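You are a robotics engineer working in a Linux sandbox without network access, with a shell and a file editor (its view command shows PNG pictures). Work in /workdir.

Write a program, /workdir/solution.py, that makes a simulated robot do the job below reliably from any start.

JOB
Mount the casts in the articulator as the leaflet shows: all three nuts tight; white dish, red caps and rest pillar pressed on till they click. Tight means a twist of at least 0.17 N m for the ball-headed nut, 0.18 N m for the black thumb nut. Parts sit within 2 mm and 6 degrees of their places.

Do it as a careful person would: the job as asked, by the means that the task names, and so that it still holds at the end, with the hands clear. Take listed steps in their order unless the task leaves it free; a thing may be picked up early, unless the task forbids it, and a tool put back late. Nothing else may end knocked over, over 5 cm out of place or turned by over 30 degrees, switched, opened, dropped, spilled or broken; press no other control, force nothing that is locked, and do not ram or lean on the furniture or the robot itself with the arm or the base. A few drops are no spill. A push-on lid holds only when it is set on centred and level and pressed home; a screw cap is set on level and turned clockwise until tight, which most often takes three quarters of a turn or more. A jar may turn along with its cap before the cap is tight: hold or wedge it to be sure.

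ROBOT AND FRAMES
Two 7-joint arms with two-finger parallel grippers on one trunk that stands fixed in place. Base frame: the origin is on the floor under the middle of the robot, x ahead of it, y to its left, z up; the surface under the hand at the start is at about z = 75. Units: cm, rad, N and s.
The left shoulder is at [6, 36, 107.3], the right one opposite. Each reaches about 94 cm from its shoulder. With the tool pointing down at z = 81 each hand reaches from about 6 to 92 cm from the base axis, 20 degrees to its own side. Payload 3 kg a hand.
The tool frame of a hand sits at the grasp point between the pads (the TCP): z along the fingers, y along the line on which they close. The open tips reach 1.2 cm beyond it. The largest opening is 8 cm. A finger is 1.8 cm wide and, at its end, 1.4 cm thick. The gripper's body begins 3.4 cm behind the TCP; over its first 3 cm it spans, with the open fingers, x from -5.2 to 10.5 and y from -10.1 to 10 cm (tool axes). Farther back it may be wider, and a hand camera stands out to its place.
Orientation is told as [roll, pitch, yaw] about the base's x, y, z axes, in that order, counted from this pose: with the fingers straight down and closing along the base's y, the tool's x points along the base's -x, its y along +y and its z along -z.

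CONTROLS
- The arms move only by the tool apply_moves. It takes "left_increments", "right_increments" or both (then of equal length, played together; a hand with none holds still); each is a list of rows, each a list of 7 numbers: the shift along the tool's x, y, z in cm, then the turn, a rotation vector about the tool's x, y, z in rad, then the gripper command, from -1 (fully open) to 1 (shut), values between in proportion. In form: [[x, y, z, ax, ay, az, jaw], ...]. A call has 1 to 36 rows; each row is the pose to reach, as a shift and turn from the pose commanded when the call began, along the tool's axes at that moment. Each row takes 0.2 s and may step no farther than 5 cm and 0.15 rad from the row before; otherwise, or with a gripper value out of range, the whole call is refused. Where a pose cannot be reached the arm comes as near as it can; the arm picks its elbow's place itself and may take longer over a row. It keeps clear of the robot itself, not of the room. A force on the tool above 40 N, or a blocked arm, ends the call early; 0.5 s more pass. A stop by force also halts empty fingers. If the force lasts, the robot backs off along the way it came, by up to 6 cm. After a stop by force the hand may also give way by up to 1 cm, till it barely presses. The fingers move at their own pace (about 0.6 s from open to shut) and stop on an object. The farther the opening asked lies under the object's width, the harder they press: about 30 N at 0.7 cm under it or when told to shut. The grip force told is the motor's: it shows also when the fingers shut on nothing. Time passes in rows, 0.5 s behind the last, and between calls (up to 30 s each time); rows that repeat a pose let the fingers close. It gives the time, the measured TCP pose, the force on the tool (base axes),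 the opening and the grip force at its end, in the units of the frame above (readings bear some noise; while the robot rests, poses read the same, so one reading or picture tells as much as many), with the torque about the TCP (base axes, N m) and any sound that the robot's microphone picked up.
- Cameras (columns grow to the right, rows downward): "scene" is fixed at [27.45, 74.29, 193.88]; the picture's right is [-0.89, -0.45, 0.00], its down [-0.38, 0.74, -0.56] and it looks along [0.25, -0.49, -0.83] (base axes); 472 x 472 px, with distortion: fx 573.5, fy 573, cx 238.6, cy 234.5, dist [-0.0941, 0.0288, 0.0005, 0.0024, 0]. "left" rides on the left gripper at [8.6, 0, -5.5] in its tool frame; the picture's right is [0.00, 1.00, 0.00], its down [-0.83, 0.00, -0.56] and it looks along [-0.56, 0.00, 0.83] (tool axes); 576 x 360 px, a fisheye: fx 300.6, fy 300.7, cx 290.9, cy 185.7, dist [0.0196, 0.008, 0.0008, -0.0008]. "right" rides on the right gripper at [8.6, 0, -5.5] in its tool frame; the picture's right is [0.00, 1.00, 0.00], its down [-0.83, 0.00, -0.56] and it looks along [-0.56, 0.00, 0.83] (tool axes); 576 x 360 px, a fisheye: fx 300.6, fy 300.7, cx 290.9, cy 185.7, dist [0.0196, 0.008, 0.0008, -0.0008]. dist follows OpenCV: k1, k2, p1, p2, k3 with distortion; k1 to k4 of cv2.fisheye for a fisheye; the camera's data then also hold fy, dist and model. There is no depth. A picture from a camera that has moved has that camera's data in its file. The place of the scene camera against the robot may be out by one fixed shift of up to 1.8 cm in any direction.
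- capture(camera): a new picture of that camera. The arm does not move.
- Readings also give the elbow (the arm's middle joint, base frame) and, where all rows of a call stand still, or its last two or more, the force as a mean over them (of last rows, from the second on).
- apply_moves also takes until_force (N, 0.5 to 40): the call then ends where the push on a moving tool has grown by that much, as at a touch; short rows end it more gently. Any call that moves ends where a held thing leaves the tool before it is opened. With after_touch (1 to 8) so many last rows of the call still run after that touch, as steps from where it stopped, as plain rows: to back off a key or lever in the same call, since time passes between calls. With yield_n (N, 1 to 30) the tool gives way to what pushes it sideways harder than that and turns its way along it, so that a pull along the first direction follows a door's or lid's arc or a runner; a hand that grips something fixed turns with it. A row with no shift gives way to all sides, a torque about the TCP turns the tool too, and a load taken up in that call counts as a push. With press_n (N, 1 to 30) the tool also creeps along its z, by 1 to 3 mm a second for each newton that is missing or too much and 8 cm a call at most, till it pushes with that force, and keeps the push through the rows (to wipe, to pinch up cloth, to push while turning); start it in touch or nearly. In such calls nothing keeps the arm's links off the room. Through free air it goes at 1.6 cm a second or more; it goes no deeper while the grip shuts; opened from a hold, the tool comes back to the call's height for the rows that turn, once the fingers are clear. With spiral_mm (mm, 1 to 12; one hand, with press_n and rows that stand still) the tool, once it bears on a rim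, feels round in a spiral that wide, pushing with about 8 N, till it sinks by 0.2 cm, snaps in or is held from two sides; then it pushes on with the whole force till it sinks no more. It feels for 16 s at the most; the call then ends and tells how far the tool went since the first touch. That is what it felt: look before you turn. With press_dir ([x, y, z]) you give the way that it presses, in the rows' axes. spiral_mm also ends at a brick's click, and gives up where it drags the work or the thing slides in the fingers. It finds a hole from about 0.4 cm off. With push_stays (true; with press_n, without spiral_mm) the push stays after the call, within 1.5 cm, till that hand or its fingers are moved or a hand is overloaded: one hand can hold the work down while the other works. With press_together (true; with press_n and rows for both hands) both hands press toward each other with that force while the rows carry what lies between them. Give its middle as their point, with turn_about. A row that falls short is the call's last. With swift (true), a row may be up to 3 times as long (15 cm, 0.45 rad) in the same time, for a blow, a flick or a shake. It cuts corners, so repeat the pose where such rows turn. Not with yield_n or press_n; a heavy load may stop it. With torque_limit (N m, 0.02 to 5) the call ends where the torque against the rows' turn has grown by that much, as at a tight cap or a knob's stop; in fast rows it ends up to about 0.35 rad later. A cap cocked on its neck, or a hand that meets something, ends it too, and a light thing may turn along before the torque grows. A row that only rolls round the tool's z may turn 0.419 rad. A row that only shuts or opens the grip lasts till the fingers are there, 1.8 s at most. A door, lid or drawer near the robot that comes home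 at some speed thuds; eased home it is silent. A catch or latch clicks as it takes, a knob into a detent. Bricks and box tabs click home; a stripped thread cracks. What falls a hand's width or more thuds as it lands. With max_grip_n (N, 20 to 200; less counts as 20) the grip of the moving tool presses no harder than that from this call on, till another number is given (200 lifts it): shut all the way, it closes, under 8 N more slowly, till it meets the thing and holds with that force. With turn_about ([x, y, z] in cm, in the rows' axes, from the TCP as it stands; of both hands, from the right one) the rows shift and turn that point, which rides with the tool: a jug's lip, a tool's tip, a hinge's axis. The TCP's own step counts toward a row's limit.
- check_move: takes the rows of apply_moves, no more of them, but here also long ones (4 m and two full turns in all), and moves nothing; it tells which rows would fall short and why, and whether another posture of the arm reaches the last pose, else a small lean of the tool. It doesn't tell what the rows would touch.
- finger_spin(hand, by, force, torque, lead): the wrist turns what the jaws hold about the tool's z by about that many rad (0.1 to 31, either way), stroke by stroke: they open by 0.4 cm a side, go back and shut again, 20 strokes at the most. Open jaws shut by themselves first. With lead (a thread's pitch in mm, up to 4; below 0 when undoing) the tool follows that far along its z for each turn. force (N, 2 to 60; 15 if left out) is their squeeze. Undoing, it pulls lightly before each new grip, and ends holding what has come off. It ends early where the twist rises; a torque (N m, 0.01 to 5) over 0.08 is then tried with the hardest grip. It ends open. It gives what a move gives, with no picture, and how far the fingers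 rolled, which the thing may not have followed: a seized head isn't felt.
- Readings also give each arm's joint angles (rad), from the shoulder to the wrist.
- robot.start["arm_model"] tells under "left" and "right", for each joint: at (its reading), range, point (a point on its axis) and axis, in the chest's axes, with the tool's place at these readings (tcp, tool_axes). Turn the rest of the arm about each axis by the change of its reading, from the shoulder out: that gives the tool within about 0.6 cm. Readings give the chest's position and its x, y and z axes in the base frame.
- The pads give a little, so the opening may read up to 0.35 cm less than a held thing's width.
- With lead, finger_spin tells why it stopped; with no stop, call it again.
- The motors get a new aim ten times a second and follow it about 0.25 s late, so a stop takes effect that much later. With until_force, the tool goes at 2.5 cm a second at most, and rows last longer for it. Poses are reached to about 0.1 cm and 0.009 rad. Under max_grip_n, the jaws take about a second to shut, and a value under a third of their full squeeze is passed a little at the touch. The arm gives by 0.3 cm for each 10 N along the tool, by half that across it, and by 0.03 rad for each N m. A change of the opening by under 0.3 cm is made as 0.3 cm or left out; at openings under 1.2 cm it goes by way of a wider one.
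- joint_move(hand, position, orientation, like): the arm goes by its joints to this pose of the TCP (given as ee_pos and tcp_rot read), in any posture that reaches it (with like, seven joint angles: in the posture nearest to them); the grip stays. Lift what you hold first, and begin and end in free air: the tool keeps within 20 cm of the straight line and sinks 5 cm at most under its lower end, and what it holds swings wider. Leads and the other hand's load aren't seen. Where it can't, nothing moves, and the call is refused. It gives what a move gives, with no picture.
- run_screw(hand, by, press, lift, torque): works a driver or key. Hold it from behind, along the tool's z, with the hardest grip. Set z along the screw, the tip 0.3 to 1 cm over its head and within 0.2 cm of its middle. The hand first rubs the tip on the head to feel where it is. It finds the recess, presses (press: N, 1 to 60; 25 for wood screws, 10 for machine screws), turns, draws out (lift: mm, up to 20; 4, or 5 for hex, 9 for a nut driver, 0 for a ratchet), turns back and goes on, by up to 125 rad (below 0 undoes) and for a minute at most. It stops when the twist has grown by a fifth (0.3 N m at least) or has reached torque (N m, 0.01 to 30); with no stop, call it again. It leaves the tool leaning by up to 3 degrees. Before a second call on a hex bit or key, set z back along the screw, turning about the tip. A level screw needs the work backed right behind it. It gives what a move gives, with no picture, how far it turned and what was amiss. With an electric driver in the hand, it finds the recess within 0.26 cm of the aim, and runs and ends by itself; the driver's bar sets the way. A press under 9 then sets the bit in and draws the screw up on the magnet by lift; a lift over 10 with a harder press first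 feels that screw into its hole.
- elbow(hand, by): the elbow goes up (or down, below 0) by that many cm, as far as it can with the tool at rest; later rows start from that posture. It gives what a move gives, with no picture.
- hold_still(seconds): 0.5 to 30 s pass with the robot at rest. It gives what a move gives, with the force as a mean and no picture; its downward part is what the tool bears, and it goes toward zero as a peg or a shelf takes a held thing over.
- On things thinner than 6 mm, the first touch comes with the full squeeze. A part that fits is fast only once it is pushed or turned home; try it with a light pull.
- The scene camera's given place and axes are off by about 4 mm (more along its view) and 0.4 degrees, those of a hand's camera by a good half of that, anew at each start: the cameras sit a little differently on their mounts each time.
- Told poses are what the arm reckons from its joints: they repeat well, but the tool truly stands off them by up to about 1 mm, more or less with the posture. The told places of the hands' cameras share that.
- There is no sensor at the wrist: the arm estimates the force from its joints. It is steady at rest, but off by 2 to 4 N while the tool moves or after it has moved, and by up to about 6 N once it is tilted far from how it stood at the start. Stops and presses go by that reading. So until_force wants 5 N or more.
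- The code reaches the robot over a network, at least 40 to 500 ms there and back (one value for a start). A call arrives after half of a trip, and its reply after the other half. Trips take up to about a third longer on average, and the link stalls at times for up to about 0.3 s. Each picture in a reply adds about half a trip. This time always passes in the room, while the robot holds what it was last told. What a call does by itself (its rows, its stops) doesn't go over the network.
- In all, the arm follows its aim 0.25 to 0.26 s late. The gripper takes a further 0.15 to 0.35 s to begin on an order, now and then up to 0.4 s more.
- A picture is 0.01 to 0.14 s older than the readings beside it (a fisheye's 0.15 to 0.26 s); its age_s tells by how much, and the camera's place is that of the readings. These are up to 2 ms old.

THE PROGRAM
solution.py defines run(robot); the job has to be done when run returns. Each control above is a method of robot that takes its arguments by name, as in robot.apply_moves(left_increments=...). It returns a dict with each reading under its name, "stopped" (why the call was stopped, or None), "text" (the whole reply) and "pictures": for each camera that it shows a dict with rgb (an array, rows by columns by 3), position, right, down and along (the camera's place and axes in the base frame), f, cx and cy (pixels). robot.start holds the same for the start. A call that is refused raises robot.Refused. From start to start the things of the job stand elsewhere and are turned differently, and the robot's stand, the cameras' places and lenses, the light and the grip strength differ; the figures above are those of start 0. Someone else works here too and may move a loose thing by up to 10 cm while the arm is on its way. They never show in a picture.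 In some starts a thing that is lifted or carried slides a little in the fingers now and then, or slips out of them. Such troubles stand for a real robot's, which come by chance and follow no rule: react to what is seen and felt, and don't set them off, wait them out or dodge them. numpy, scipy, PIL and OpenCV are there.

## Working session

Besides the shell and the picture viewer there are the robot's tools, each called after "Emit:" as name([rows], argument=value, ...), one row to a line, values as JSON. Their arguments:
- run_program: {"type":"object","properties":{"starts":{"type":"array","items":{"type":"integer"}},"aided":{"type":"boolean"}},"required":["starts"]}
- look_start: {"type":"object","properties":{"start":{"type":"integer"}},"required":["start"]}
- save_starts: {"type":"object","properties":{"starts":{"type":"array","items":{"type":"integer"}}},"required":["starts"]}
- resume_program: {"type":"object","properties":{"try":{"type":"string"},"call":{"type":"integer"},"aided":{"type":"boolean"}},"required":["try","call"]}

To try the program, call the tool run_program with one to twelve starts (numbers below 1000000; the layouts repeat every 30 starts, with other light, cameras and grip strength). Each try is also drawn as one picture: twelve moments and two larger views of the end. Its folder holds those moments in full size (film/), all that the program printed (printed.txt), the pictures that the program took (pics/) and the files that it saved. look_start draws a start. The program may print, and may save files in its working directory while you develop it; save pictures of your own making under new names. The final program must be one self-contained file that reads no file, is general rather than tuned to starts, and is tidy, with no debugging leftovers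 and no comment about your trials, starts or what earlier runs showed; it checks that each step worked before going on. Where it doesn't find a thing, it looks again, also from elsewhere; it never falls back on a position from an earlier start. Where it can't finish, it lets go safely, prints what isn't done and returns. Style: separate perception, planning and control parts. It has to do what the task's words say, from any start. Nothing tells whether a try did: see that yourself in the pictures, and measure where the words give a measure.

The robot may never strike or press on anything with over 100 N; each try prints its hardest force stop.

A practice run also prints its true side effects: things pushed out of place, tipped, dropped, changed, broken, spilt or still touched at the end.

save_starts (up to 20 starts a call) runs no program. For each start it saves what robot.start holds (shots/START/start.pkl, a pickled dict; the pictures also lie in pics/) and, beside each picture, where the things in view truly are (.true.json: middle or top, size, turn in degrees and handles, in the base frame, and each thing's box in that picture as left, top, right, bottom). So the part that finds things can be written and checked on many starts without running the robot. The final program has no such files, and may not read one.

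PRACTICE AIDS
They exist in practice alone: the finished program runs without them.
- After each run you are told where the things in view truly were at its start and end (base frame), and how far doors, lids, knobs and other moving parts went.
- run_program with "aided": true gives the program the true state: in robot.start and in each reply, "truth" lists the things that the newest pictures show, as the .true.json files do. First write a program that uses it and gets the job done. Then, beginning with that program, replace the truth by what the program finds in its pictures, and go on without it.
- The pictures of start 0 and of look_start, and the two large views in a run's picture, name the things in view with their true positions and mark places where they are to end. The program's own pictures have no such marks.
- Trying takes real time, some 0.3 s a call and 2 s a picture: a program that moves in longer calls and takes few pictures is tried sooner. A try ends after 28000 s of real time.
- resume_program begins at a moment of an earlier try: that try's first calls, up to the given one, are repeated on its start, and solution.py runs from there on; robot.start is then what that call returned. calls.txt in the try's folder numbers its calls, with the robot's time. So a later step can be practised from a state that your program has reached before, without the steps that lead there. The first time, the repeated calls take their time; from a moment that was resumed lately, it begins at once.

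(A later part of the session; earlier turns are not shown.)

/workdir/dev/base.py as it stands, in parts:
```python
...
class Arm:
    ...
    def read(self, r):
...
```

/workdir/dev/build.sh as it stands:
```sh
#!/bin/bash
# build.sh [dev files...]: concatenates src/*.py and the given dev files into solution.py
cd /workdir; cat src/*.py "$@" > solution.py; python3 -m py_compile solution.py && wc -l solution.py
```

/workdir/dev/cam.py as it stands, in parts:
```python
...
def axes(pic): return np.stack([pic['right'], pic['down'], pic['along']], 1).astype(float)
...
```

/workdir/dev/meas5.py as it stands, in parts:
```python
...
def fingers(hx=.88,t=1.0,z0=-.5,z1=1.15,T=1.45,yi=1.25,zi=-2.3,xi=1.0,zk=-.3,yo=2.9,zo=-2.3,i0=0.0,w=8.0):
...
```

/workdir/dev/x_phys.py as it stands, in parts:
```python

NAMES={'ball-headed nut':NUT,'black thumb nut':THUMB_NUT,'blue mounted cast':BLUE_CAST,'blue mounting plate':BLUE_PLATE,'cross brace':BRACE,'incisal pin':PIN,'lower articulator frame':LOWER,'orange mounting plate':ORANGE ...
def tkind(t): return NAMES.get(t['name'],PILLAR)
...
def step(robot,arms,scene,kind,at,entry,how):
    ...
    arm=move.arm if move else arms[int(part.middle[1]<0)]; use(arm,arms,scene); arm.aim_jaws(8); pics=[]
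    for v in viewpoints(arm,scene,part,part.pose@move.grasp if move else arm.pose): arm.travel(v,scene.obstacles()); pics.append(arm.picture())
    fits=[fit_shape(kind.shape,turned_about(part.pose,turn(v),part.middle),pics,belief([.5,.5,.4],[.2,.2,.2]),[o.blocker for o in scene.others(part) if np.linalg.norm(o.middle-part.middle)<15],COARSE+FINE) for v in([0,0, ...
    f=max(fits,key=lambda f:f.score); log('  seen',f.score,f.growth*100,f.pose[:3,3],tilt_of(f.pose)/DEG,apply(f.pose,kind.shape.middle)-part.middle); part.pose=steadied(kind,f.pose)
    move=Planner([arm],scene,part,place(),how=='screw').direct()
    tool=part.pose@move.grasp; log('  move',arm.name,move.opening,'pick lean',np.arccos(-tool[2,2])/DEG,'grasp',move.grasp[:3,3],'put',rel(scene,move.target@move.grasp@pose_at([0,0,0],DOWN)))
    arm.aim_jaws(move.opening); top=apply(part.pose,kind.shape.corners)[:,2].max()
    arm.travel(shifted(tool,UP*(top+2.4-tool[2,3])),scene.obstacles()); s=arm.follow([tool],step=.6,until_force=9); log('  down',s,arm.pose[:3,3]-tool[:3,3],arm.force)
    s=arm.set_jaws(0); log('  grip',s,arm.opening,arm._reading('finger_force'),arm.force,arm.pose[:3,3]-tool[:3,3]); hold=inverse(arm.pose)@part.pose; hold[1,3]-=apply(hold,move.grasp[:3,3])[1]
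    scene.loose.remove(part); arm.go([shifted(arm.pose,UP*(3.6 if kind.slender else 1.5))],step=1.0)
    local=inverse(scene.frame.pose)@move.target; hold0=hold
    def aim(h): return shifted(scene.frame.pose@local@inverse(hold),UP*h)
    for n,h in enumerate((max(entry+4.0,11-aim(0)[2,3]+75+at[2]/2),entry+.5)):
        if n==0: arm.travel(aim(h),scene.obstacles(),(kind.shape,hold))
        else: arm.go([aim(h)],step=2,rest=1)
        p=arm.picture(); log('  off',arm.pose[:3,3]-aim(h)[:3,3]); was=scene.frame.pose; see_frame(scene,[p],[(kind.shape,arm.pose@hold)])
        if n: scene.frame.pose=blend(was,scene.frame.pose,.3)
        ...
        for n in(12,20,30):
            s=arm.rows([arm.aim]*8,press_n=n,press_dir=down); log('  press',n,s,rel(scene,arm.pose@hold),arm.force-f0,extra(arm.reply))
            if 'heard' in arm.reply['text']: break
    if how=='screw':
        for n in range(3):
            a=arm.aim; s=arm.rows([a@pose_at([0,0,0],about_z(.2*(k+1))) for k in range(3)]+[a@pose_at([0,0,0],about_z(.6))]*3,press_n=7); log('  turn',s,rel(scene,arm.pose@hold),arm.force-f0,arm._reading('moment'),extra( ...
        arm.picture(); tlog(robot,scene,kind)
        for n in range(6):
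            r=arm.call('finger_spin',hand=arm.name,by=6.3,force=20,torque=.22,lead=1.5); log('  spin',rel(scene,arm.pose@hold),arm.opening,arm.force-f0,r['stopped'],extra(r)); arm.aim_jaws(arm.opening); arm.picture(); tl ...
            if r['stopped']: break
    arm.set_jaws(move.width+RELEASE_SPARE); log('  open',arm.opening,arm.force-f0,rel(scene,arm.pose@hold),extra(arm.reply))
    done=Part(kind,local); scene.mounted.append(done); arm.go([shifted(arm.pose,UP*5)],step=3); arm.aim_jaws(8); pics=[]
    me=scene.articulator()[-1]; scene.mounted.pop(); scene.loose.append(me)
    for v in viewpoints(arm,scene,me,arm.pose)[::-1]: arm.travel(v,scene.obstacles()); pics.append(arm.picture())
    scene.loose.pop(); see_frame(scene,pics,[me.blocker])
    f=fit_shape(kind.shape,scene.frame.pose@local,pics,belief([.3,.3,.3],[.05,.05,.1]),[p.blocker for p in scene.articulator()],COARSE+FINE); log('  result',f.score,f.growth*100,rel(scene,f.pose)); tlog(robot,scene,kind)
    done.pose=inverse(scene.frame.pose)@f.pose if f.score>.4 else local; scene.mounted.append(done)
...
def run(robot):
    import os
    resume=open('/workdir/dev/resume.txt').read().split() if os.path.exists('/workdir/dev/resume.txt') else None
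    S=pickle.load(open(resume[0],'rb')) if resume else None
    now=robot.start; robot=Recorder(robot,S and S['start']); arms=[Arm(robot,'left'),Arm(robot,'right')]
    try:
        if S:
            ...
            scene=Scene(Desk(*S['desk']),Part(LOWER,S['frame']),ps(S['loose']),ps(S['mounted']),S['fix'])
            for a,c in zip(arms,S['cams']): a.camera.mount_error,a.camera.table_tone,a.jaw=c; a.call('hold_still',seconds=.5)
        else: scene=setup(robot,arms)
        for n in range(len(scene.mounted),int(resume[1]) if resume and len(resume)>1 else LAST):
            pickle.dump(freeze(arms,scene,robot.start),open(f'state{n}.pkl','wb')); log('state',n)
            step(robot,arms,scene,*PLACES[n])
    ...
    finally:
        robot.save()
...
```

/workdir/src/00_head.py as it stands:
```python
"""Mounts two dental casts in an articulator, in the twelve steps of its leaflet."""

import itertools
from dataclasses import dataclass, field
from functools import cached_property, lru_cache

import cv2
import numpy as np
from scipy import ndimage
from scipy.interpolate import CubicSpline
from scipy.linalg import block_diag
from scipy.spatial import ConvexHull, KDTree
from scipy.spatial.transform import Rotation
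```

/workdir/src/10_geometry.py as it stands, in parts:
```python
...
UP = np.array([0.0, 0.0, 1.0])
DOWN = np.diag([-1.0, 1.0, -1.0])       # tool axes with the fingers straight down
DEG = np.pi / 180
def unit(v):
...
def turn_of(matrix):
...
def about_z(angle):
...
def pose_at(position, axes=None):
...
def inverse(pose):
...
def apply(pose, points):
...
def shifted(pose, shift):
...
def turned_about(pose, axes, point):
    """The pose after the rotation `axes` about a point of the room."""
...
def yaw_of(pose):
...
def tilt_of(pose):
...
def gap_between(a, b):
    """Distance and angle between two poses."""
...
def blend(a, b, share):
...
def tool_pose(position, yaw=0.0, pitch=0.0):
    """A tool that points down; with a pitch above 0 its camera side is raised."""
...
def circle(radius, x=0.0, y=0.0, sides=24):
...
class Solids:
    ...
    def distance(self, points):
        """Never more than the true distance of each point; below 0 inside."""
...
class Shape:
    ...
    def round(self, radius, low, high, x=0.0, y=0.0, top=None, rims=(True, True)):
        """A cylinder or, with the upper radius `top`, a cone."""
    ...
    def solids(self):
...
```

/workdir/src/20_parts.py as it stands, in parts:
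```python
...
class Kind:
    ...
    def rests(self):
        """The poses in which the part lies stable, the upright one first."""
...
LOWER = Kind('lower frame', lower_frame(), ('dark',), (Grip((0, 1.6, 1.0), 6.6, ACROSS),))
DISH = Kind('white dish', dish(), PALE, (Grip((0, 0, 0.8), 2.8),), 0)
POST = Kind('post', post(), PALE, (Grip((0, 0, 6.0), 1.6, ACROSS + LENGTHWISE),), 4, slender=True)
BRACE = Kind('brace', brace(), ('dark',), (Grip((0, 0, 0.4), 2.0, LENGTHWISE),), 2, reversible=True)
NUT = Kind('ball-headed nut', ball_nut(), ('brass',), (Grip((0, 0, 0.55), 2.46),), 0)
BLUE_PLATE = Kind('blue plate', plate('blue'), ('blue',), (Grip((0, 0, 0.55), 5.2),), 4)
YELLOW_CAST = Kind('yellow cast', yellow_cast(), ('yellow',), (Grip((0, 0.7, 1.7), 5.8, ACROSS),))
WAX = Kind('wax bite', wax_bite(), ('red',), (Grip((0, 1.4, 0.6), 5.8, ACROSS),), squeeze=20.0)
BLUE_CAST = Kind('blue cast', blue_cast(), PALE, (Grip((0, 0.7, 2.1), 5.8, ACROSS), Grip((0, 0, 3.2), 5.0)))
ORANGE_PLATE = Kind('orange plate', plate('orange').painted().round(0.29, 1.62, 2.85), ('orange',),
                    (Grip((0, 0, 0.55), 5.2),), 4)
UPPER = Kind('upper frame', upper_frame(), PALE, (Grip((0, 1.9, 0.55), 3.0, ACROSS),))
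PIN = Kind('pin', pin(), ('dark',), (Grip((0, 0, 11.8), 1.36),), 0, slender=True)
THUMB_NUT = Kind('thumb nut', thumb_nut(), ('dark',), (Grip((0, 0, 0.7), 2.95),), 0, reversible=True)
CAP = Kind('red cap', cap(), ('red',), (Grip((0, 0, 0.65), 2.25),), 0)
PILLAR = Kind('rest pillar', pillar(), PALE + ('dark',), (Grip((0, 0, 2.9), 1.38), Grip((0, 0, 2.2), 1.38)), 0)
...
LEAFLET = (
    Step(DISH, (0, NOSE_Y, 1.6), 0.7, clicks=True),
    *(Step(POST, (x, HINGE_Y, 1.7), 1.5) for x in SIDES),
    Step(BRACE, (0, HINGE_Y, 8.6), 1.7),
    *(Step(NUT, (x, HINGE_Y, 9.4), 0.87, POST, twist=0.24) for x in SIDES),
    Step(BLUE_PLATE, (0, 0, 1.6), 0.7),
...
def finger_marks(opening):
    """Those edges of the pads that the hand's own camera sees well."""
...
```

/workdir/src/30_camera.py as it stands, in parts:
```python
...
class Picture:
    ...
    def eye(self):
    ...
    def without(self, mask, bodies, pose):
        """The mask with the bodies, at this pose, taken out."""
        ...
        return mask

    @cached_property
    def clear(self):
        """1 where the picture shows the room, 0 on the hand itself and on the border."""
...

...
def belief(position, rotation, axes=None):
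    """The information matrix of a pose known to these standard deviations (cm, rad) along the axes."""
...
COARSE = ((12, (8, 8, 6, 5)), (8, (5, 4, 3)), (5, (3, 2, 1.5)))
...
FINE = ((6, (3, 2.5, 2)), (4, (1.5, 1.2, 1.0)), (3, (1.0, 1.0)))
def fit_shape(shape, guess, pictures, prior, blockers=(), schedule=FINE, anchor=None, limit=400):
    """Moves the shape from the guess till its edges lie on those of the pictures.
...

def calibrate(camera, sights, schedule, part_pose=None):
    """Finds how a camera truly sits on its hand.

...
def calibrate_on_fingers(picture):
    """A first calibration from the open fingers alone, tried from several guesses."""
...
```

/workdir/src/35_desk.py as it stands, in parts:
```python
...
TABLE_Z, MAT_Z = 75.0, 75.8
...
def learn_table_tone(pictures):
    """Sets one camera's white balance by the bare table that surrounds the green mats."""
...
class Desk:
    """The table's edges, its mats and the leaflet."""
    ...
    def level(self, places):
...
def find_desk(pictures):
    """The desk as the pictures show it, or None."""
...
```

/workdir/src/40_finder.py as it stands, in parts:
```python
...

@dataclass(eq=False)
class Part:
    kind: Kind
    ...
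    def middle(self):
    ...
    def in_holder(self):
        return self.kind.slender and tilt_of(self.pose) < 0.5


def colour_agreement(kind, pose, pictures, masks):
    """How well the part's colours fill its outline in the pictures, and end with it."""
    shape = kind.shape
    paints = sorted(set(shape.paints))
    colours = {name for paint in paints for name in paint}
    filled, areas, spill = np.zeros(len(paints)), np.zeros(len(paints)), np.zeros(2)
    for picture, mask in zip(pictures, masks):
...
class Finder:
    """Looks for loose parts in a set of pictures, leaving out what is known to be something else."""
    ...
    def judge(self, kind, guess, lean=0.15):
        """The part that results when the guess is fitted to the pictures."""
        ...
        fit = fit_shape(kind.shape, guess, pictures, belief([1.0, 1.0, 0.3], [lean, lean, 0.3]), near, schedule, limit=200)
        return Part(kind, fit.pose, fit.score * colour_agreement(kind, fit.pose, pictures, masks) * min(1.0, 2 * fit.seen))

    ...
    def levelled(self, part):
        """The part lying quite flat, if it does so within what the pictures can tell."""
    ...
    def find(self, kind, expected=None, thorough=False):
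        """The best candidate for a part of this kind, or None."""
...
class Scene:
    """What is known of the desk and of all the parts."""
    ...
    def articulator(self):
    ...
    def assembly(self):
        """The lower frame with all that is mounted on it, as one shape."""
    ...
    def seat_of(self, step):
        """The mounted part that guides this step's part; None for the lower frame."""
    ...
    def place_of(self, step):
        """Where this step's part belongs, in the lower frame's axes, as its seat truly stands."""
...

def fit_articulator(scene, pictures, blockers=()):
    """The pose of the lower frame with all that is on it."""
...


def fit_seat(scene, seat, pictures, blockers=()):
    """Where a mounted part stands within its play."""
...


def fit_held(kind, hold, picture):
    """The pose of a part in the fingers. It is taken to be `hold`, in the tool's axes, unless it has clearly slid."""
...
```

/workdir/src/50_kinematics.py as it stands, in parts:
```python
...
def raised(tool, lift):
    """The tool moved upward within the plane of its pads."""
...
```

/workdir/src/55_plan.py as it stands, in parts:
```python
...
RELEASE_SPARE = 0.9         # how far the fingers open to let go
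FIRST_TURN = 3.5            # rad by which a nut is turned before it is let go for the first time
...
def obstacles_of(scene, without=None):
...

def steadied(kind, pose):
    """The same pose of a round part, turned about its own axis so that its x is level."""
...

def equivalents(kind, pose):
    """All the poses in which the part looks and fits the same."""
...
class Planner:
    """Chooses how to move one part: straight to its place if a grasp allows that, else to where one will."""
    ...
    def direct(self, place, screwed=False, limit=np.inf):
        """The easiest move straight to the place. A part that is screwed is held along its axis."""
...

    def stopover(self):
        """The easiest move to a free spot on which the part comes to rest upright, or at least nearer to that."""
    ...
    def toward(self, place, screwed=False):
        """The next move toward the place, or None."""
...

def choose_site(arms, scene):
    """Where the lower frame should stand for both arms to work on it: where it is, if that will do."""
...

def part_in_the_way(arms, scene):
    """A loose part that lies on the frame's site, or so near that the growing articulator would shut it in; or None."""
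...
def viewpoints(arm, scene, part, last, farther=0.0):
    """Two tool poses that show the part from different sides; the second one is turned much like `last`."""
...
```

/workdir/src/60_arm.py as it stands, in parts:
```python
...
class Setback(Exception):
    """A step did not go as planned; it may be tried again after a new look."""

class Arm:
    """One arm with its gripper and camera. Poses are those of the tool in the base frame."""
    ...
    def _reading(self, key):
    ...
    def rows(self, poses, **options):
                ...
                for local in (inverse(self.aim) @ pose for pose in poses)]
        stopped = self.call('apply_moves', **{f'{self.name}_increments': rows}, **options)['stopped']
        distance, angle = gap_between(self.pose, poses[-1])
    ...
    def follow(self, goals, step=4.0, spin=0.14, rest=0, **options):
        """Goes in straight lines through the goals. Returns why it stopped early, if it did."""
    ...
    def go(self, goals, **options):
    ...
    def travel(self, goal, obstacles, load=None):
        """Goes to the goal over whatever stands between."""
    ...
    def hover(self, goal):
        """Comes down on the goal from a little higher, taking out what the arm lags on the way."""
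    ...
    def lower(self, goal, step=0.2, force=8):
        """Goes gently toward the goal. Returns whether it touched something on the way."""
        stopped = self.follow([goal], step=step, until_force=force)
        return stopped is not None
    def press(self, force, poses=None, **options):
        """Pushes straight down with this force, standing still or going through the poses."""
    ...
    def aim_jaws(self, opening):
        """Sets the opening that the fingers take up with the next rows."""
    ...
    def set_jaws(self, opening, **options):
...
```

```bash
cd /workdir && cat > src/70_lookout.py <<'E'


# =============================================================================
# Control: looking
# =============================================================================

TRUSTED = 0.2       # the rating from which a part counts as seen
FITTING = 0.3       # the score from which a fit counts as right


class Lookout:
    """Takes the pictures that keep the scene true."""

    SWEEPS = ((0.0, ((39, 34), (55, 34), (70, 34), (70, 11), (55, 11), (39, 11))),
              (0.7, ((44, 36), (60, 36), (74, 30), (62, 16), (58, -2), (42, 8))),
              (-0.7, ((36, 38), (52, 38), (68, 38), (68, 20), (52, 20), (36, 20))))

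    def __init__(self, arms):
        self.arms, self.scene = arms, None

    def park(self, but=None):
        for arm in self.arms:
            if arm is not but and not arm.parked:
                arm.park(self.scene and obstacles_of(self.scene))

    def look_from(self, arm, pose):
        self.park(but=arm)
        arm.aim_jaws(8.0)
        arm.travel(pose, obstacles_of(self.scene))
        return arm.picture()

    def sweep(self, number):
        """Pictures of the whole desk from high above; each number gives other views."""
        yaw, places = self.SWEEPS[number]
        pictures = []
        for arm in self.arms:
            self.park()
            for x, y in places:
                arm.follow([tool_pose([x, arm.side * y, 106], arm.side * yaw, 0.25)], rest=1)
                pictures.append(arm.picture())
        return pictures

    def survey(self):
        """Finds the desk, the lower frame and as many of the parts as show."""
        pictures = []
        for number in range(len(self.SWEEPS)):
            pictures += self.sweep(number)
            for arm in self.arms:
                own = [picture for picture in pictures if picture.camera is arm.camera]
                learn_table_tone(own)
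                calibrate_on_fingers(own[-1])
            self.scene = find_scene(pictures) or self.scene
            if self.scene and min(part.rating for part in self.scene.others()) > TRUSTED:
                break
        if not self.scene or self.scene.frame.rating < TRUSTED:
            raise Failure('the lower frame was not found')

    def finder(self, pictures, part, near=True):
        known = [other for other in self.scene.others(part) if other.rating > TRUSTED]
        return Finder(pictures, self.scene.desk, known, part.middle if near else None)

    def search(self, part):
        """Looks over the whole desk for a part that is not where it was."""
        pictures = []
        for number in range(len(self.SWEEPS)):
            pictures += self.sweep(number)
            if part.update(self.finder(pictures, part, near=False).find(part.kind, thorough=True)):
                return
        raise Failure(f'the {part.kind.name} was not found')

    def inspect(self, arm, part, last):
        """Measures a loose part from close by, ending with the tool turned much like `last`. Returns the pictures."""
        farther = 0.0
        for attempt in range(4):
            expected = part.middle
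            pictures = [self.look_from(arm, pose) for pose in viewpoints(arm, self.scene, part, last, farther)]
            finder = self.finder(pictures, part)
            seen = pictures and (part.update(finder.find(part.kind, part.pose))
                                 or part.update(finder.find(part.kind, part.pose, thorough=True)))
            if seen and not farther and np.linalg.norm(part.middle - expected) < 3:
                return pictures
            if not seen and farther:
                break
            farther = 0.0 if seen else 13.0
        part.rating = 0.0
        raise Setback(f'the {part.kind.name} is not where it was')

    def recheck(self, arm, part, pictures):
        """A last look before the fingers come down."""
        pictures = pictures + [arm.picture()]
        now = self.finder(pictures[-1:], part).judge(part.kind, part.pose, 0.03)
        if now.rating < 0.6 * TRUSTED or np.linalg.norm(now.middle - part.middle) > 0.5:
            raise Setback(f'the {part.kind.name} has moved')
        finder = self.finder(pictures, part)
        part.update(finder.levelled(finder.judge(part.kind, part.pose, 0.05)))

    def track(self, pictures, seat=None):
        """Takes the articulator's pose, and that of one mounted part in it, from the pictures. Returns whether they show it."""
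        scene = self.scene
        fit = fit_articulator(scene, pictures, scene.frame.pose)
        if fit.score < FITTING:
            fit = find_articulator(scene, pictures)
        if fit.score < FITTING:
            return False
        scene.frame.pose = fit.pose
        if seat:
            fit = fit_seat(scene, seat, pictures)
            if fit.score > FITTING:
                seat.pose = squared(inverse(scene.frame.pose) @ fit.pose, seat.pose[2, 3])
        return True

    def calibrate(self, arm):
        """Learns how the arm's camera sits, from three views of the bare lower frame."""
        frame = self.scene.frame
        pictures = [self.look_from(arm, tool_pose(frame.middle + 12 * UP, arm.side * yaw * DEG)) for yaw in (-85, -15, 55)]
        if not self.track(pictures):
            frame.rating = 0.0
            raise Setback('the lower frame is not where it was')
        sights = [(picture, LOWER.shape, False) for picture in pictures] + [(pictures[1], finger_marks(8.0), True)]
        calibrate(arm.camera, sights, FINE, frame.pose)
        self.track(pictures)

    def measure_mounted(self, arm, kind, place):
        """The fit of a part that should sit at this place of the articulator, in the lower frame's axes.

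        A doubtful first look, from where the hand stands, is followed by two from the sides.
        """
        scene, pictures = self.scene, [arm.picture()]
        for again in (False, True):
            part = Part(kind, scene.frame.pose @ place)
            if again:
                scene.loose.append(part)
                poses = viewpoints(arm, scene, part, arm.pose)[::-1]
                pictures = [self.look_from(arm, pose) for pose in poses] or pictures
                scene.loose.remove(part)
            self.track([picture.masked(*part.blocker) for picture in pictures])
            fit = fit_mounted(scene, kind, place, pictures)
            if sits_right(kind, fit, place):
                break
        return fit
E
cat > src/80_handler.py <<'E'


# =============================================================================
# Control: handling the parts
# =============================================================================

@dataclass
class Load:
    """A part in the fingers."""
    part: Part
    move: Move
    hold: np.ndarray        # its pose in the tool's axes
    origin: np.ndarray      # the tool's pose when it was taken

    @property
    def pose(self):
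        return self.move.arm.pose @ self.hold

    @property
    def body(self):
        return self.part.kind.shape, self.hold


class Handler:
    """Picks parts up, sets them down and fits them into the articulator."""

    SEATED = 0.27           # how far over its place a part may stop and count as seated
    THREAD_PITCH = 0.125

    def __init__(self, lookout):
        self.lookout, self.scene, self.load = lookout, lookout.scene, None

    def pick(self, part, move, pictures):
        arm, kind = move.arm, part.kind
        clearance = apply(part.pose, kind.shape.corners)[:, 2].max() + 2.6 - (part.pose @ move.grasp)[2, 3]
        arm.aim_jaws(move.opening)
        arm.travel(raised(part.pose @ move.grasp, clearance), obstacles_of(self.scene))
        self.lookout.recheck(arm, part, pictures)
        tool = part.pose @ move.grasp
        arm.hover(raised(tool, clearance - 0.7))
        if arm.lower(tool, step=0.5, force=10) and gap_between(arm.pose, tool)[0] > 0.35:
            arm.go([raised(tool, clearance)])
            raise Setback(f'the fingers met something over the {kind.name}')
        arm.set_jaws(0.0, max_grip_n=kind.squeeze)
        if abs(arm.opening - move.width) > 0.45:
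            arm.set_jaws(move.opening)
            arm.go([raised(tool, clearance)])
            raise Setback(f'the fingers did not close right on the {kind.name}')
        hold = inverse(arm.pose) @ part.pose
        hold[1, 3] -= apply(hold, move.grasp[:3, 3])[1]
        self.load = Load(part, move, hold, arm.pose)
        arm.go([shifted(arm.pose, UP * (3.6 if part.in_holder else 1.5))], step=1.0)

    def carry(self, tool):
        self.load.move.arm.travel(tool, obstacles_of(self.scene, self.load.part), self.load.body)

    def let_go(self, rise=True):
        """Opens the fingers, and takes them up clear of the part."""
        load, arm = self.load, self.load.move.arm
        load.part.pose = load.pose
        arm.set_jaws(min(8.0, load.move.width + RELEASE_SPARE))
        self.load = None
        if rise:
            top = apply(load.part.pose, load.part.kind.shape.corners)[:, 2].max()
            arm.go([raised(arm.pose, top + 4.5 - arm.pose[2, 3])], step=2.0, rest=1)

    def set_down(self, tool, settled):
        """Lowers the load, at this pose of the tool, till it stands."""
        part, arm = self.load.part, self.load.move.arm
        self.carry(shifted(tool, UP * (3.8 if part.in_holder else 1.5)))
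        arm.lower(shifted(tool, -0.8 * UP), step=0.3, force=7)
        self.let_go()
        part.pose = settled

    def put_back(self):
        self.set_down(self.load.origin, self.load.origin @ self.load.hold)

    def tool_for(self, step, turned, lift=0.0):
        """The tool's pose that holds the load this far over its place."""
        return shifted(self.scene.frame.pose @ self.scene.place_of(step) @ turned @ inverse(self.load.hold), UP * lift)

    def height_over(self, step):
        return apply(inverse(self.scene.frame.pose), self.load.pose[:3, 3])[2] - step.place[2]

    def sight(self, step, turned):
        """Brings the load over its place, and measures both the load and the place on the way down."""
        load, arm, seen = self.load, self.load.move.arm, []
        high = max(step.entry + 4, TABLE_Z + 11 - self.tool_for(step, turned)[2, 3])
        lifts, gripped = [high, step.entry + 0.9], load.hold
        for _ in range(5):
            lift = lifts.pop(0)
            if seen:
                arm.go([self.tool_for(step, turned, lift)], step=2.0, rest=1)
            else:
                self.carry(self.tool_for(step, turned, lift))
            picture, before = arm.picture(), self.scene.frame.pose
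            fit = fit_held(step.kind, gripped, picture)
            load.hold = inverse(picture.tool) @ fit.pose
            if gap_between(load.hold, gripped)[0] > 0.25:
                gripped = load.hold
            seen.append(picture.masked(step.kind.shape, fit.pose))
            if not self.lookout.track(seen, self.scene.seat_of(step)):
                lifts, seen = [high + 10, high, step.entry + 0.9], []
            elif gap_between(before, self.scene.frame.pose)[0] > 1.0:
                lifts, seen = [high, step.entry + 0.9], []
            elif not lifts:
                return
        raise Setback('the articulator is not where it was')

    def insert(self, step):
        """Fits the load into its place and lets go. Returns that place, in the lower frame's axes."""
        load, arm = self.load, self.load.move.arm
        turned = squared(inverse(self.scene.frame.pose) @ load.move.target, 0.0)
        turned[:3, 3] = 0
        for shift in (0.0, 0.0, 0.15, -0.15):
            self.sight(step, turned)
            if step.twist and tilt_of(load.hold @ pose_at([0, 0, 0], DOWN)) > 5 * DEG:
                raise Setback(f'the {step.kind.name} sits askew in the fingers')
            goal = shifted(self.tool_for(step, turned), shift * unit(arm.pose[:3, 0] * [1, 1, 0]))
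            arm.hover(shifted(goal, UP * (step.entry + 0.3)))
            arm.sounds.clear()
            arm.lower(shifted(goal, -0.4 * UP), step=0.2 if step.entry < 3 else 0.35)
            if self.start_thread(step) if step.twist else self.feel_home(step):
                break
            arm.go([shifted(arm.pose, UP * (step.entry + 1.5 - self.height_over(step)))], step=1.0)
        else:
            raise Setback(f'the {step.kind.name} did not go into its place')
        if step.clicks:
            self.press_home(step)
        place = self.scene.place_of(step) @ turned
        self.let_go(rise=not step.twist)
        return place

    def feel_home(self, step):
        """Works a load that has stopped short down into its seat. Returns whether it is there."""
        arm, limit = self.load.move.arm, self.SEATED + 0.1 * step.clicks
        for _ in range(3):
            height = self.height_over(step)
            if height > limit:
                arm.press(10, [arm.aim] * 3, spiral_mm=3)
            if self.height_over(step) > height - 0.15:
                break
        return self.height_over(step) <= limit

    def press_home(self, step):
        arm = self.load.move.arm
        for force in (20, 28, 34):
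            if any('snap' in sound or 'click' in sound for sound in arm.sounds):
                return
            arm.press(force)

    def start_thread(self, step):
        """Turns the nut under a light push. Returns whether the thread has drawn it down."""
        arm, axis = self.load.move.arm, self.load.pose[:3, 3]
        if abs(self.height_over(step) - step.entry) > 0.3:
            return False
        arm.press(7, [arm.aim] * 3)
        height = self.height_over(step)
        angles = np.linspace(0, FIRST_TURN, 26)[1:]
        arm.press(7, [turned_about(arm.aim, about_z(-angle), axis) for angle in [*angles, FIRST_TURN]], torque_limit=0.3)
        return height - self.height_over(step) > 0.4 * self.THREAD_PITCH * FIRST_TURN / (2 * np.pi)

    def screw_down(self, arm, step, place):
        """Spins a nut that is started on its thread till it is tight."""
        centre = (self.scene.frame.pose @ place)[:3, 3] + 1.65 * UP
        yaw = yaw_of(arm.pose[:3, :3] @ DOWN.T) + FIRST_TURN / 2
        for _ in range(6):
            arm.go([tool_pose(centre, yaw)], rest=1)
            reply = arm.call('finger_spin', hand=arm.name, by=4 * np.pi, force=20, torque=step.twist, lead=10 * self.THREAD_PITCH)
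            arm.aim_jaws(arm.opening)
            if reply['stopped']:
                break
        arm.go([raised(arm.pose, 5.5)], step=2.0, rest=1)
        return 'torque' in (reply['stopped'] or '')
E
cat > src/90_job.py <<'E'


# =============================================================================
# The job
# =============================================================================

class Job:
    """Goes through the leaflet, and tries again where a step goes wrong."""

    ATTEMPTS = 7

    def __init__(self, robot):
        self.refused = robot.Refused
        self.arms = [Arm(robot, 'left'), Arm(robot, 'right')]
        self.lookout = Lookout(self.arms)
        self.scene = self.handler = None
        self.shunned = []

    def persist(self, action, *arguments):
        """Carries the action out, starting it afresh after each setback."""
        self.shunned = []
        for _ in range(self.ATTEMPTS):
            try:
                return action(*arguments)
            except (Setback, self.refused) as setback:
                reason = str(setback)
                print(f'Trying again: {reason}.')
                self.free_hands()
        raise Failure(reason)

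    def free_hands(self):
        """Puts back what is still held. A part that has slipped out is next looked for under the hand."""
        load = self.handler and self.handler.load
        if not load:
            return
        arm, part = load.move.arm, load.part
        try:
            if arm.opening > load.move.width - 0.6:
                return self.handler.put_back()
        except (Setback, self.refused):
            pass
        place = apply(load.pose, part.kind.shape.middle)
        rest = part.kind.rests[-1 if part.kind.slender else 0]
        part.pose, self.handler.load = pose_at([*place[:2], self.scene.desk.level(place)]) @ rest, None
        arm.set_jaws(min(8.0, load.move.width + RELEASE_SPARE))
        arm.follow([raised(arm.pose, 3.0)])

    def take(self, part, plan):
        """Looks at the part and picks it up for the move that `plan` asks of a planner. Returns that move."""
        if part.rating < TRUSTED:
            self.lookout.search(part)
        move = plan(Planner(self.arms, self.scene, part, self.shunned))
        for _ in range(2):
            arm = move.arm if move else self.arms[int(part.middle[1] < 0)]
            pictures = self.lookout.inspect(arm, part, part.pose @ move.grasp if move else arm.pose)
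            move = plan(Planner([arm], self.scene, part, self.shunned)) or plan(Planner(self.arms, self.scene, part, self.shunned))
            if move and move.arm is arm:
                self.shunned.append((arm.name, (part.pose @ move.grasp)[:3, :3]))
                self.handler.pick(part, move, pictures)
                self.shunned.pop()
                return move
        raise Setback(f'the hands have no room to move the {part.kind.name}')

    def move_aside(self, part):
        move = self.take(part, Planner.stopover)
        self.handler.set_down(move.target @ move.grasp, move.settled)

    def move_frame(self):
        frame, site = self.scene.frame, self.scene.site
        move = self.take(frame, lambda planner: planner.direct(site))
        self.handler.set_down(move.target @ move.grasp, site)

    def set_up(self):
        """Step 1: the lower frame stands where both arms reach it, with room around it."""
        scene = self.scene
        if scene.frame.rating < TRUSTED:
            self.lookout.search(scene.frame)
        scene.site = choose_site(self.arms, scene)
        for _ in scene.loose:
            part = part_in_the_way(self.arms, scene)
            if part is None:
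                break
            self.move_aside(part)
        if scene.site is not scene.frame.pose:
            self.move_frame()
        for arm in sorted(self.arms, key=lambda arm: arm.parked):
            self.lookout.calibrate(arm)

    def mount(self, step):
        scene, handler = self.scene, self.handler
        parts = [part for part in scene.loose if part.kind is step.kind]
        part = min(parts, key=lambda part: (part.rating < TRUSTED, np.linalg.norm(part.middle - scene.frame.middle)))
        for _ in range(4):
            scene.site = scene.frame.pose
            move = self.take(part, lambda planner: planner.toward(scene.frame.pose @ scene.place_of(step), step.twist > 0))
            if move.settled is None:
                break
            handler.set_down(move.target @ move.grasp, move.settled)
        else:
            raise Setback(f'the {step.kind.name} could not be turned upright')
        place = handler.insert(step)
        tight = not step.twist or handler.screw_down(move.arm, step, place)
        scene.loose.remove(part)
        fit = self.lookout.measure_mounted(move.arm, step.kind, place)
        if not (tight and sits_right(step.kind, fit, place)):
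            part.pose = scene.frame.pose @ fit.pose
            scene.loose.append(part)
            raise Setback(f'the {step.kind.name} does not sit right')
        scene.mounted.append(Part(step.kind, squared(blend(place, fit.pose, 0.5), step.place[2])))

    def start(self):
        self.lookout.survey()
        self.scene, self.handler = self.lookout.scene, Handler(self.lookout)

    def work(self):
        self.persist(self.start)
        self.persist(self.set_up)
        for step in LEAFLET:
            self.persist(self.mount, step)

    def withdraw(self):
        self.free_hands()
        for arm in self.arms:
            try:
                arm.park(self.scene and obstacles_of(self.scene))
            except (Setback, self.refused) as setback:
                print(f'The {arm.name} arm is not parked: {setback}.')


def run(robot):
    job = Job(robot)
    try:
        job.work()
        print('The casts are mounted.')
    except Failure as failure:
        left = LEAFLET[len(job.scene.mounted) if job.scene else 0:]
        print(f'Stopped: {failure}. Not mounted: {", ".join(step.kind.name for step in left)}.')
    finally:
        job.withdraw()
E
python3 - <<'E'
p='/workdir/src/60_arm.py'; s=open(p).read()
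s=s.replace('''class Arm:''','''class Failure(Exception):
    """The job can't be finished."""


class Arm:''')
open(p,'w').write(s)
p='/workdir/src/30_camera.py'; s=open(p).read()
s=s.replace('''    @cached_property
    def clear(self):''','''    def masked(self, shape, pose):
        """The same picture with a shape taken out of what it shows."""
        picture = copy.copy(self)
        picture.clear = self.without(self.clear, shape.bodies, pose)
        return picture

    @cached_property
    def clear(self):''')
open(p,'w').write(s)
p='/workdir/src/00_head.py'; s=open(p).read()
s=s.replace('import itertools','import copy\nimport itertools')
open(p,'w').write(s)
p='/workdir/src/70_lookout.py'; s=open(p).read()
s=s.replace('''TRUSTED = 0.2       # the rating from which a part counts as seen
FITTING = 0.3       # the score from which a fit counts as right


''','')
open(p,'w').write(s)
p='/workdir/src/55_plan.py'; s=open(p).read()
a=s.index('def steadied'); b=s.index('def equivalents')
steadied=s[a:b]; s=s[:a]+s[b:]
open(p,'w').write(s)
p='/workdir/src/40_finder.py'; s=open(p).read()
s=s.replace('''@dataclass(eq=False)
class Part:''','''TRUSTED = 0.2       # the rating from which a part counts as seen
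FITTING = 0.3       # the score from which a fit counts as right


'''+steadied+'''def squared(pose, z):
    """The pose made upright, at this height."""
    return pose_at([*pose[:2, 3], z], about_z(yaw_of(pose)))


@dataclass(eq=False)
class Part:''')
s=s.replace('''        return self.kind.slender and tilt_of(self.pose) < 0.5
''','''        return self.kind.slender and tilt_of(self.pose) < 0.5

    def update(self, found):
        """Takes over a new finding if that can be trusted, and tells whether it did."""
        if found is None or found.rating < TRUSTED:
            return False
        self.pose, self.rating = steadied(self.kind, found.pose), found.rating
        return True
''')
s=s.replace('''        return Part(kind, fit.pose, fit.score *''','''        middle = apply(fit.pose, kind.shape.middle)[None]
        if any(shape.solids.distance(apply(inverse(pose), middle))[0] < 0.2 for shape, pose in near):
            return part
        return Part(kind, fit.pose, fit.score *''')
a=s.index('def fit_articulator'); b=s.index('def fit_held')
s=s[:a]+'''def find_scene(pictures):
    """The desk and all the parts as the pictures show them, or None. A part that doesn't show has the rating 0."""
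    desk = find_desk(pictures)
    if desk is None:
        return None
    finder, parts = Finder(pictures, desk), []
    for kind in sorted([LOWER] + [step.kind for step in LEAFLET], key=lambda kind: -ConvexHull(kind.shape.corners).volume):
        parts.append(Part(kind, np.eye(4)))
        if parts[-1].update(finder.find(kind)):
            finder.take(parts[-1])
    return Scene(desk, parts[0], parts[1:], holders=[part.pose for part in parts if part.in_holder])


def fit_articulator(scene, pictures, guess):
    """The pose of the lower frame with all that is on it."""
    return fit_shape(scene.assembly(), guess, pictures, belief([0.5, 0.5, 0.08], [0.002, 0.002, 0.05]),
                     schedule=COARSE + FINE[1:], anchor=squared(guess, TABLE_Z), limit=800)


def find_articulator(scene, pictures):
    """The same, when it may stand anywhere near."""
    guesses = Finder(pictures, scene.desk, around=scene.frame.middle).guesses(LOWER, LOWER.rests[0], 3)
    guesses += [pose_at(guess[:3, 3], scene.frame.pose[:3, :3]) for guess in guesses] + [scene.frame.pose]
    poses = [squared(shifted(guess, [x, y, 0]), TABLE_Z) for guess in guesses for x, y in [(0, 0), *circle(0.9, sides=4)]]
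    return max((fit_articulator(scene, pictures, pose) for pose in poses), key=lambda fit: fit.score * min(1.0, 3 * fit.seen))


def fit_seat(scene, seat, pictures):
    """Where a mounted part stands within its play."""
    others = [(part.kind.shape, scene.frame.pose @ part.pose) for part in scene.mounted if part is not seat]
    return fit_shape(seat.kind.shape, scene.frame.pose @ seat.pose, pictures, belief([0.06, 0.06, 0.01], [0.002, 0.002, 0.02]),
                     [scene.frame.blocker, *others])


def fit_mounted(scene, kind, place, pictures):
    """The fit of a part that has just been put at this place; both are in the lower frame's axes."""
    fit = fit_shape(kind.shape, scene.frame.pose @ place, pictures, belief([0.3, 0.3, 0.2], [0.05, 0.05, 0.1]),
                    [part.blocker for part in scene.articulator()], COARSE + FINE[1:])
    fit.pose = inverse(scene.frame.pose) @ fit.pose
    return fit


def sits_right(kind, fit, place):
    off = np.linalg.norm(apply(fit.pose, kind.shape.middle) - apply(place, kind.shape.middle))
    return fit.score > FITTING and off < 0.4 and tilt_of(fit.pose) < 6 * DEG


'''+s[b:]
open(p,'w').write(s)
E
cat > dev/hooks.py <<'E'

# ---- development hooks: logging and checkpoints
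import os, functools
KINDS = {k.name: k for k in [LOWER] + [s.kind for s in LEAFLET]}
TRUE = {'ball-headed nut':NUT,'black thumb nut':THUMB_NUT,'blue mounted cast':BLUE_CAST,'blue mounting plate':BLUE_PLATE,'cross brace':BRACE,'incisal pin':PIN,'lower articulator frame':LOWER,'orange mounting plate':ORANGE_PLATE,'red joint cap':CAP,'red wax bite':WAX,'square post':POST,'upper articulator frame':UPPER,'white incisal dish':DISH,'yellow mounted cast':YELLOW_CAST}
JOB = None
def ps(p): return f'[{p[0,3]:.2f} {p[1,3]:.2f} {p[2,3]:.2f} y{yaw_of(p)/DEG:.1f} t{tilt_of(p)/DEG:.1f}]'
def dp(a, b): return f'{np.round(a[:3,3]-b[:3,3],2).tolist()} {np.round(turn_of(a[:3,:3]@b[:3,:3].T)/DEG,1).tolist()}'
def after(owner, name):
    def deco(note):
        old = owner[name] if isinstance(owner, dict) else getattr(owner, name)
        @functools.wraps(old)
        def new(*a, **k):
            t = time.time(); r = old(*a, **k); note(r, time.time() - t, *a, **k); return r
        owner.__setitem__(name, new) if isinstance(owner, dict) else setattr(owner, name, new)
    return deco
def truth_near(kind, point, r=3):
    for _, _, reply in JOB.arms[0].robot.calls[::-1]:
        if reply.get('truth'):
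            return [(t['centre'], t['yaw'], t['tilt']) for t in reply['truth'] if TRUE.get(t['name'], PILLAR) is kind and np.linalg.norm(np.subtract(t['centre'], point)) < r]
    return ''
def held():
    h = JOB.handler
    return ps(inverse(h.scene.frame.pose) @ h.load.pose) if h and h.load else ''
G = globals()
@after(G, 'find_scene')
def _(r, t, pictures): log('scene', f'{t:.0f}s', r and (round(r.desk.front), round(r.desk.right)), r and ' | '.join(f'{p.kind.name[:8]} {p.rating:.2f} {p.middle[0]:.0f},{p.middle[1]:.0f}' + (f' t{tilt_of(p.pose)/DEG:.0f}' if tilt_of(p.pose) > .1 else '') for p in r.others()))
@after(G, 'choose_site')
def _(r, t, arms, scene): log('site', f'{t:.0f}s', ps(scene.frame.pose), '->', ps(r))
@after(G, 'part_in_the_way')
def _(r, t, arms, scene): log('in the way', f'{t:.0f}s', r and r.kind.name)
@after(Finder, 'find')
def _(r, t, self, kind, expected=None, thorough=False):
    if JOB and JOB.scene: log('  find', kind.name, f'{t:.1f}s', r and f'{r.rating:.2f} {ps(r.pose)} mid {r.middle.round(2).tolist()}', r and expected is not None and np.linalg.norm(r.middle - apply(expected, kind.shape.middle)), r and truth_near(kind, r.middle))
def _plan(r, t, self, *a, **k):
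    if r is None: return log('  plan none', f'{t:.1f}s')
    a, b = self.part.pose @ r.grasp, r.target @ r.grasp
    log('  plan', f'{t:.1f}s', r.arm.name, 'direct' if r.settled is None else f'stop {ps(r.target)}->{ps(r.settled)}', 'open', float(r.opening), 'at', r.grasp[:3, 3], 'lean', np.arccos(-a[2, 2]) / DEG, np.arccos(-b[2, 2]) / DEG, 'yaw', yaw_of(a[:3, :3] @ DOWN.T) / DEG, yaw_of(b[:3, :3] @ DOWN.T) / DEG)
after(Planner, 'direct')(_plan); after(Planner, 'stopover')(_plan)
@after(Lookout, 'recheck')
def _(r, t, self, arm, part, pictures): log('  recheck', part.rating, part.middle, ps(part.pose))
@after(Handler, 'pick')
def _(r, t, self, part, move, pictures): log('  picked', move.arm.opening, move.arm._reading('finger_force'), 'hold-plan', dp(self.load.hold, inverse(move.grasp)))
@after(G, 'fit_held')
def _(r, t, kind, hold, picture):
    new = inverse(picture.tool) @ r.pose; m = pose_at(kind.shape.middle); log('  held', f'{r.score:.2f} g{r.growth*100:.1f}', dp(new @ m, hold @ m), truth_near(kind, (r.pose @ m)[:3, 3]), (r.pose @ m)[:3, 3])
@after(G, 'fit_articulator')
def _(r, t, scene, pictures, guess):
    if guess is scene.frame.pose: log('  frame', f'{r.score:.2f} seen {r.seen:.2f}', dp(r.pose, guess), ps(r.pose))
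@after(G, 'fit_seat')
def _(r, t, scene, seat, pictures): log('  seat', f'{r.score:.2f} n{r.count}', ps(inverse(scene.frame.pose) @ r.pose))
@after(G, 'fit_mounted')
def _(r, t, scene, kind, place, pictures):
    tr = truth_near(kind, apply(scene.frame.pose @ r.pose, kind.shape.middle)); log('  mounted', f'{r.score:.2f} n{r.count} g{r.growth*100:.1f}', ps(r.pose), 'meant', ps(place), [(apply(inverse(scene.frame.pose), c).round(2).tolist(), y, ti) for c, y, ti in tr])
@after(Arm, 'hover')
def _(r, t, self, goal): log('  hover', dp(self.pose, goal), self.force)
@after(Arm, 'lower')
def _(r, t, self, goal, **k): log('  lower', r, dp(self.pose, goal), held(), self.force)
@after(Arm, 'press')
def _(r, t, self, force, poses=None, **k): log('  press', force, list(k), r, held(), f'{self.pose[2,3]:.2f}', self.force, self._reading('moment'), [l for l in self.reply['text'].split('\n') if not l.startswith(('left', 'right', 'chest', 't:', 'truth', 'stopped'))])
@after(Arm, 'call')
def _(r, t, self, control, **k):
    if control != 'apply_moves': log('  ' + control, r['stopped'], r.get('fingers rolled'), ps(inverse(JOB.scene.frame.pose) @ self.pose @ pose_at([0, 0, 0], DOWN)) if JOB.scene else '', self.opening, self.force)
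    elif r['stopped'] and not {'until_force', 'press_n'} & set(k): log('  STOP', r['stopped'], ps(self.pose))
    if r.get('heard'): log('  HEARD', r['heard'])
@after(Lookout, 'calibrate')
def _(r, t, self, arm): log('calibrated', arm.name, arm.camera.mount_error[:3, 3], turn_of(arm.camera.mount_error) / DEG)
_free = Job.free_hands
def free_hands(self):
    e = __import__('sys').exc_info()[1]; log('!! SETBACK' if e else 'end', repr(e)); _free(self)
Job.free_hands = free_hands
def freeze(job):
    pp = lambda L: [(p.kind.name, p.pose, p.rating) for p in L]; s = job.scene; d = s.desk
    return dict(start={**job.arms[0].robot.start}, cams=[(a.camera.mount_error, a.camera.table_tone, a.jaw, a.parked) for a in job.arms], desk=(d.front, d.right, d.left, d.mats, d.leaflet, d.rough), frame=s.frame.pose, loose=pp(s.loose), mounted=pp(s.mounted), holders=s.holders, count=Recorder.count)
def thaw(S):
    pp = lambda L: [Part(KINDS[n], p, r) for n, p, r in L]
    return Scene(Desk(*S['desk']), Part(LOWER, S['frame'], .5), pp(S['loose']), pp(S['mounted']), S['holders'], S['frame'])
OPT = dict(l.split(None, 1) for l in open('/workdir/dev/options.txt').read().splitlines() if l.strip())
def work(self):
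    global JOB; JOB = self
    if 'resume' in OPT:
        S = RESUMED; Recorder.count = S['count']; self.scene = self.lookout.scene = thaw(S); self.handler = Handler(self.lookout)
        for a, c in zip(self.arms, S['cams']): a.call('hold_still', seconds=.5); a.camera.mount_error, a.camera.table_tone, a.jaw, a.parked = c
    else:
        self.persist(self.start); self.persist(self.set_up)
    exec(OPT.get('exec', ''), globals())
    while len(self.scene.mounted) < int(OPT.get('stop', 17)):
        n = len(self.scene.mounted); pickle.dump(freeze(self), open(f'state{n}.pkl', 'wb')); log(f'== {n}', LEAFLET[n].kind.name, 't', self.arms[0].robot.now)
        if str(n) in OPT.get('skip', '').split(): self.scene.mounted.append(Part(LEAFLET[n].kind, pose_at(LEAFLET[n].place))); continue
        self.persist(self.mount, LEAFLET[n])
    pickle.dump(freeze(self), open(f'state{len(self.scene.mounted)}.pkl', 'wb')); log('== finished', 't', self.arms[0].robot.now)
Job.work = work
_run = run
def run(robot):
    global RESUMED
    RESUMED = pickle.load(open(OPT['resume'], 'rb')) if 'resume' in OPT else None
    _run(Recorder(robot, RESUMED and RESUMED['start']))
E
cat > dev/recorder.py <<'E'


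import pickle, time
_log = open('log.txt', 'a')
_t0 = time.time()
def log(*a):
    print(f'[{Recorder.count} {time.time() - _t0:.0f}s]', *[np.round(x, 2).tolist() if isinstance(x, (np.ndarray, np.floating)) else round(x, 2) if isinstance(x, float) else x for x in a], file=_log, flush=True)

class Recorder:
    """Development only: keeps every call and reply."""
    count = 0
    def __init__(self, robot, start=None):
        self._robot, self.start, self.Refused, self.calls, self.now = robot, start or robot.start, robot.Refused, [], 0
        self._file = open('calls.pks', 'wb'); pickle.dump(self.start, self._file)
    def __getattr__(self, name):
        if name.startswith('__'): raise AttributeError(name)
        def call(**kw):
            r = getattr(self._robot, name)(**kw)
            Recorder.count += 1; self.now = r.get('t', self.now)
            self.calls = self.calls[-30:] + [(name, kw, r)]
            pickle.dump((Recorder.count, name, kw, r), self._file); self._file.flush()
            return r
        return call
E
: > dev/options.txt; dev/build.sh dev/recorder.py dev/hooks.py; df -h /workdir | tail -1; du -sh runs
```

```text
2405 solution.py
/dev/vda        252G  1.8G   80G   3% /
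349M	runs
```

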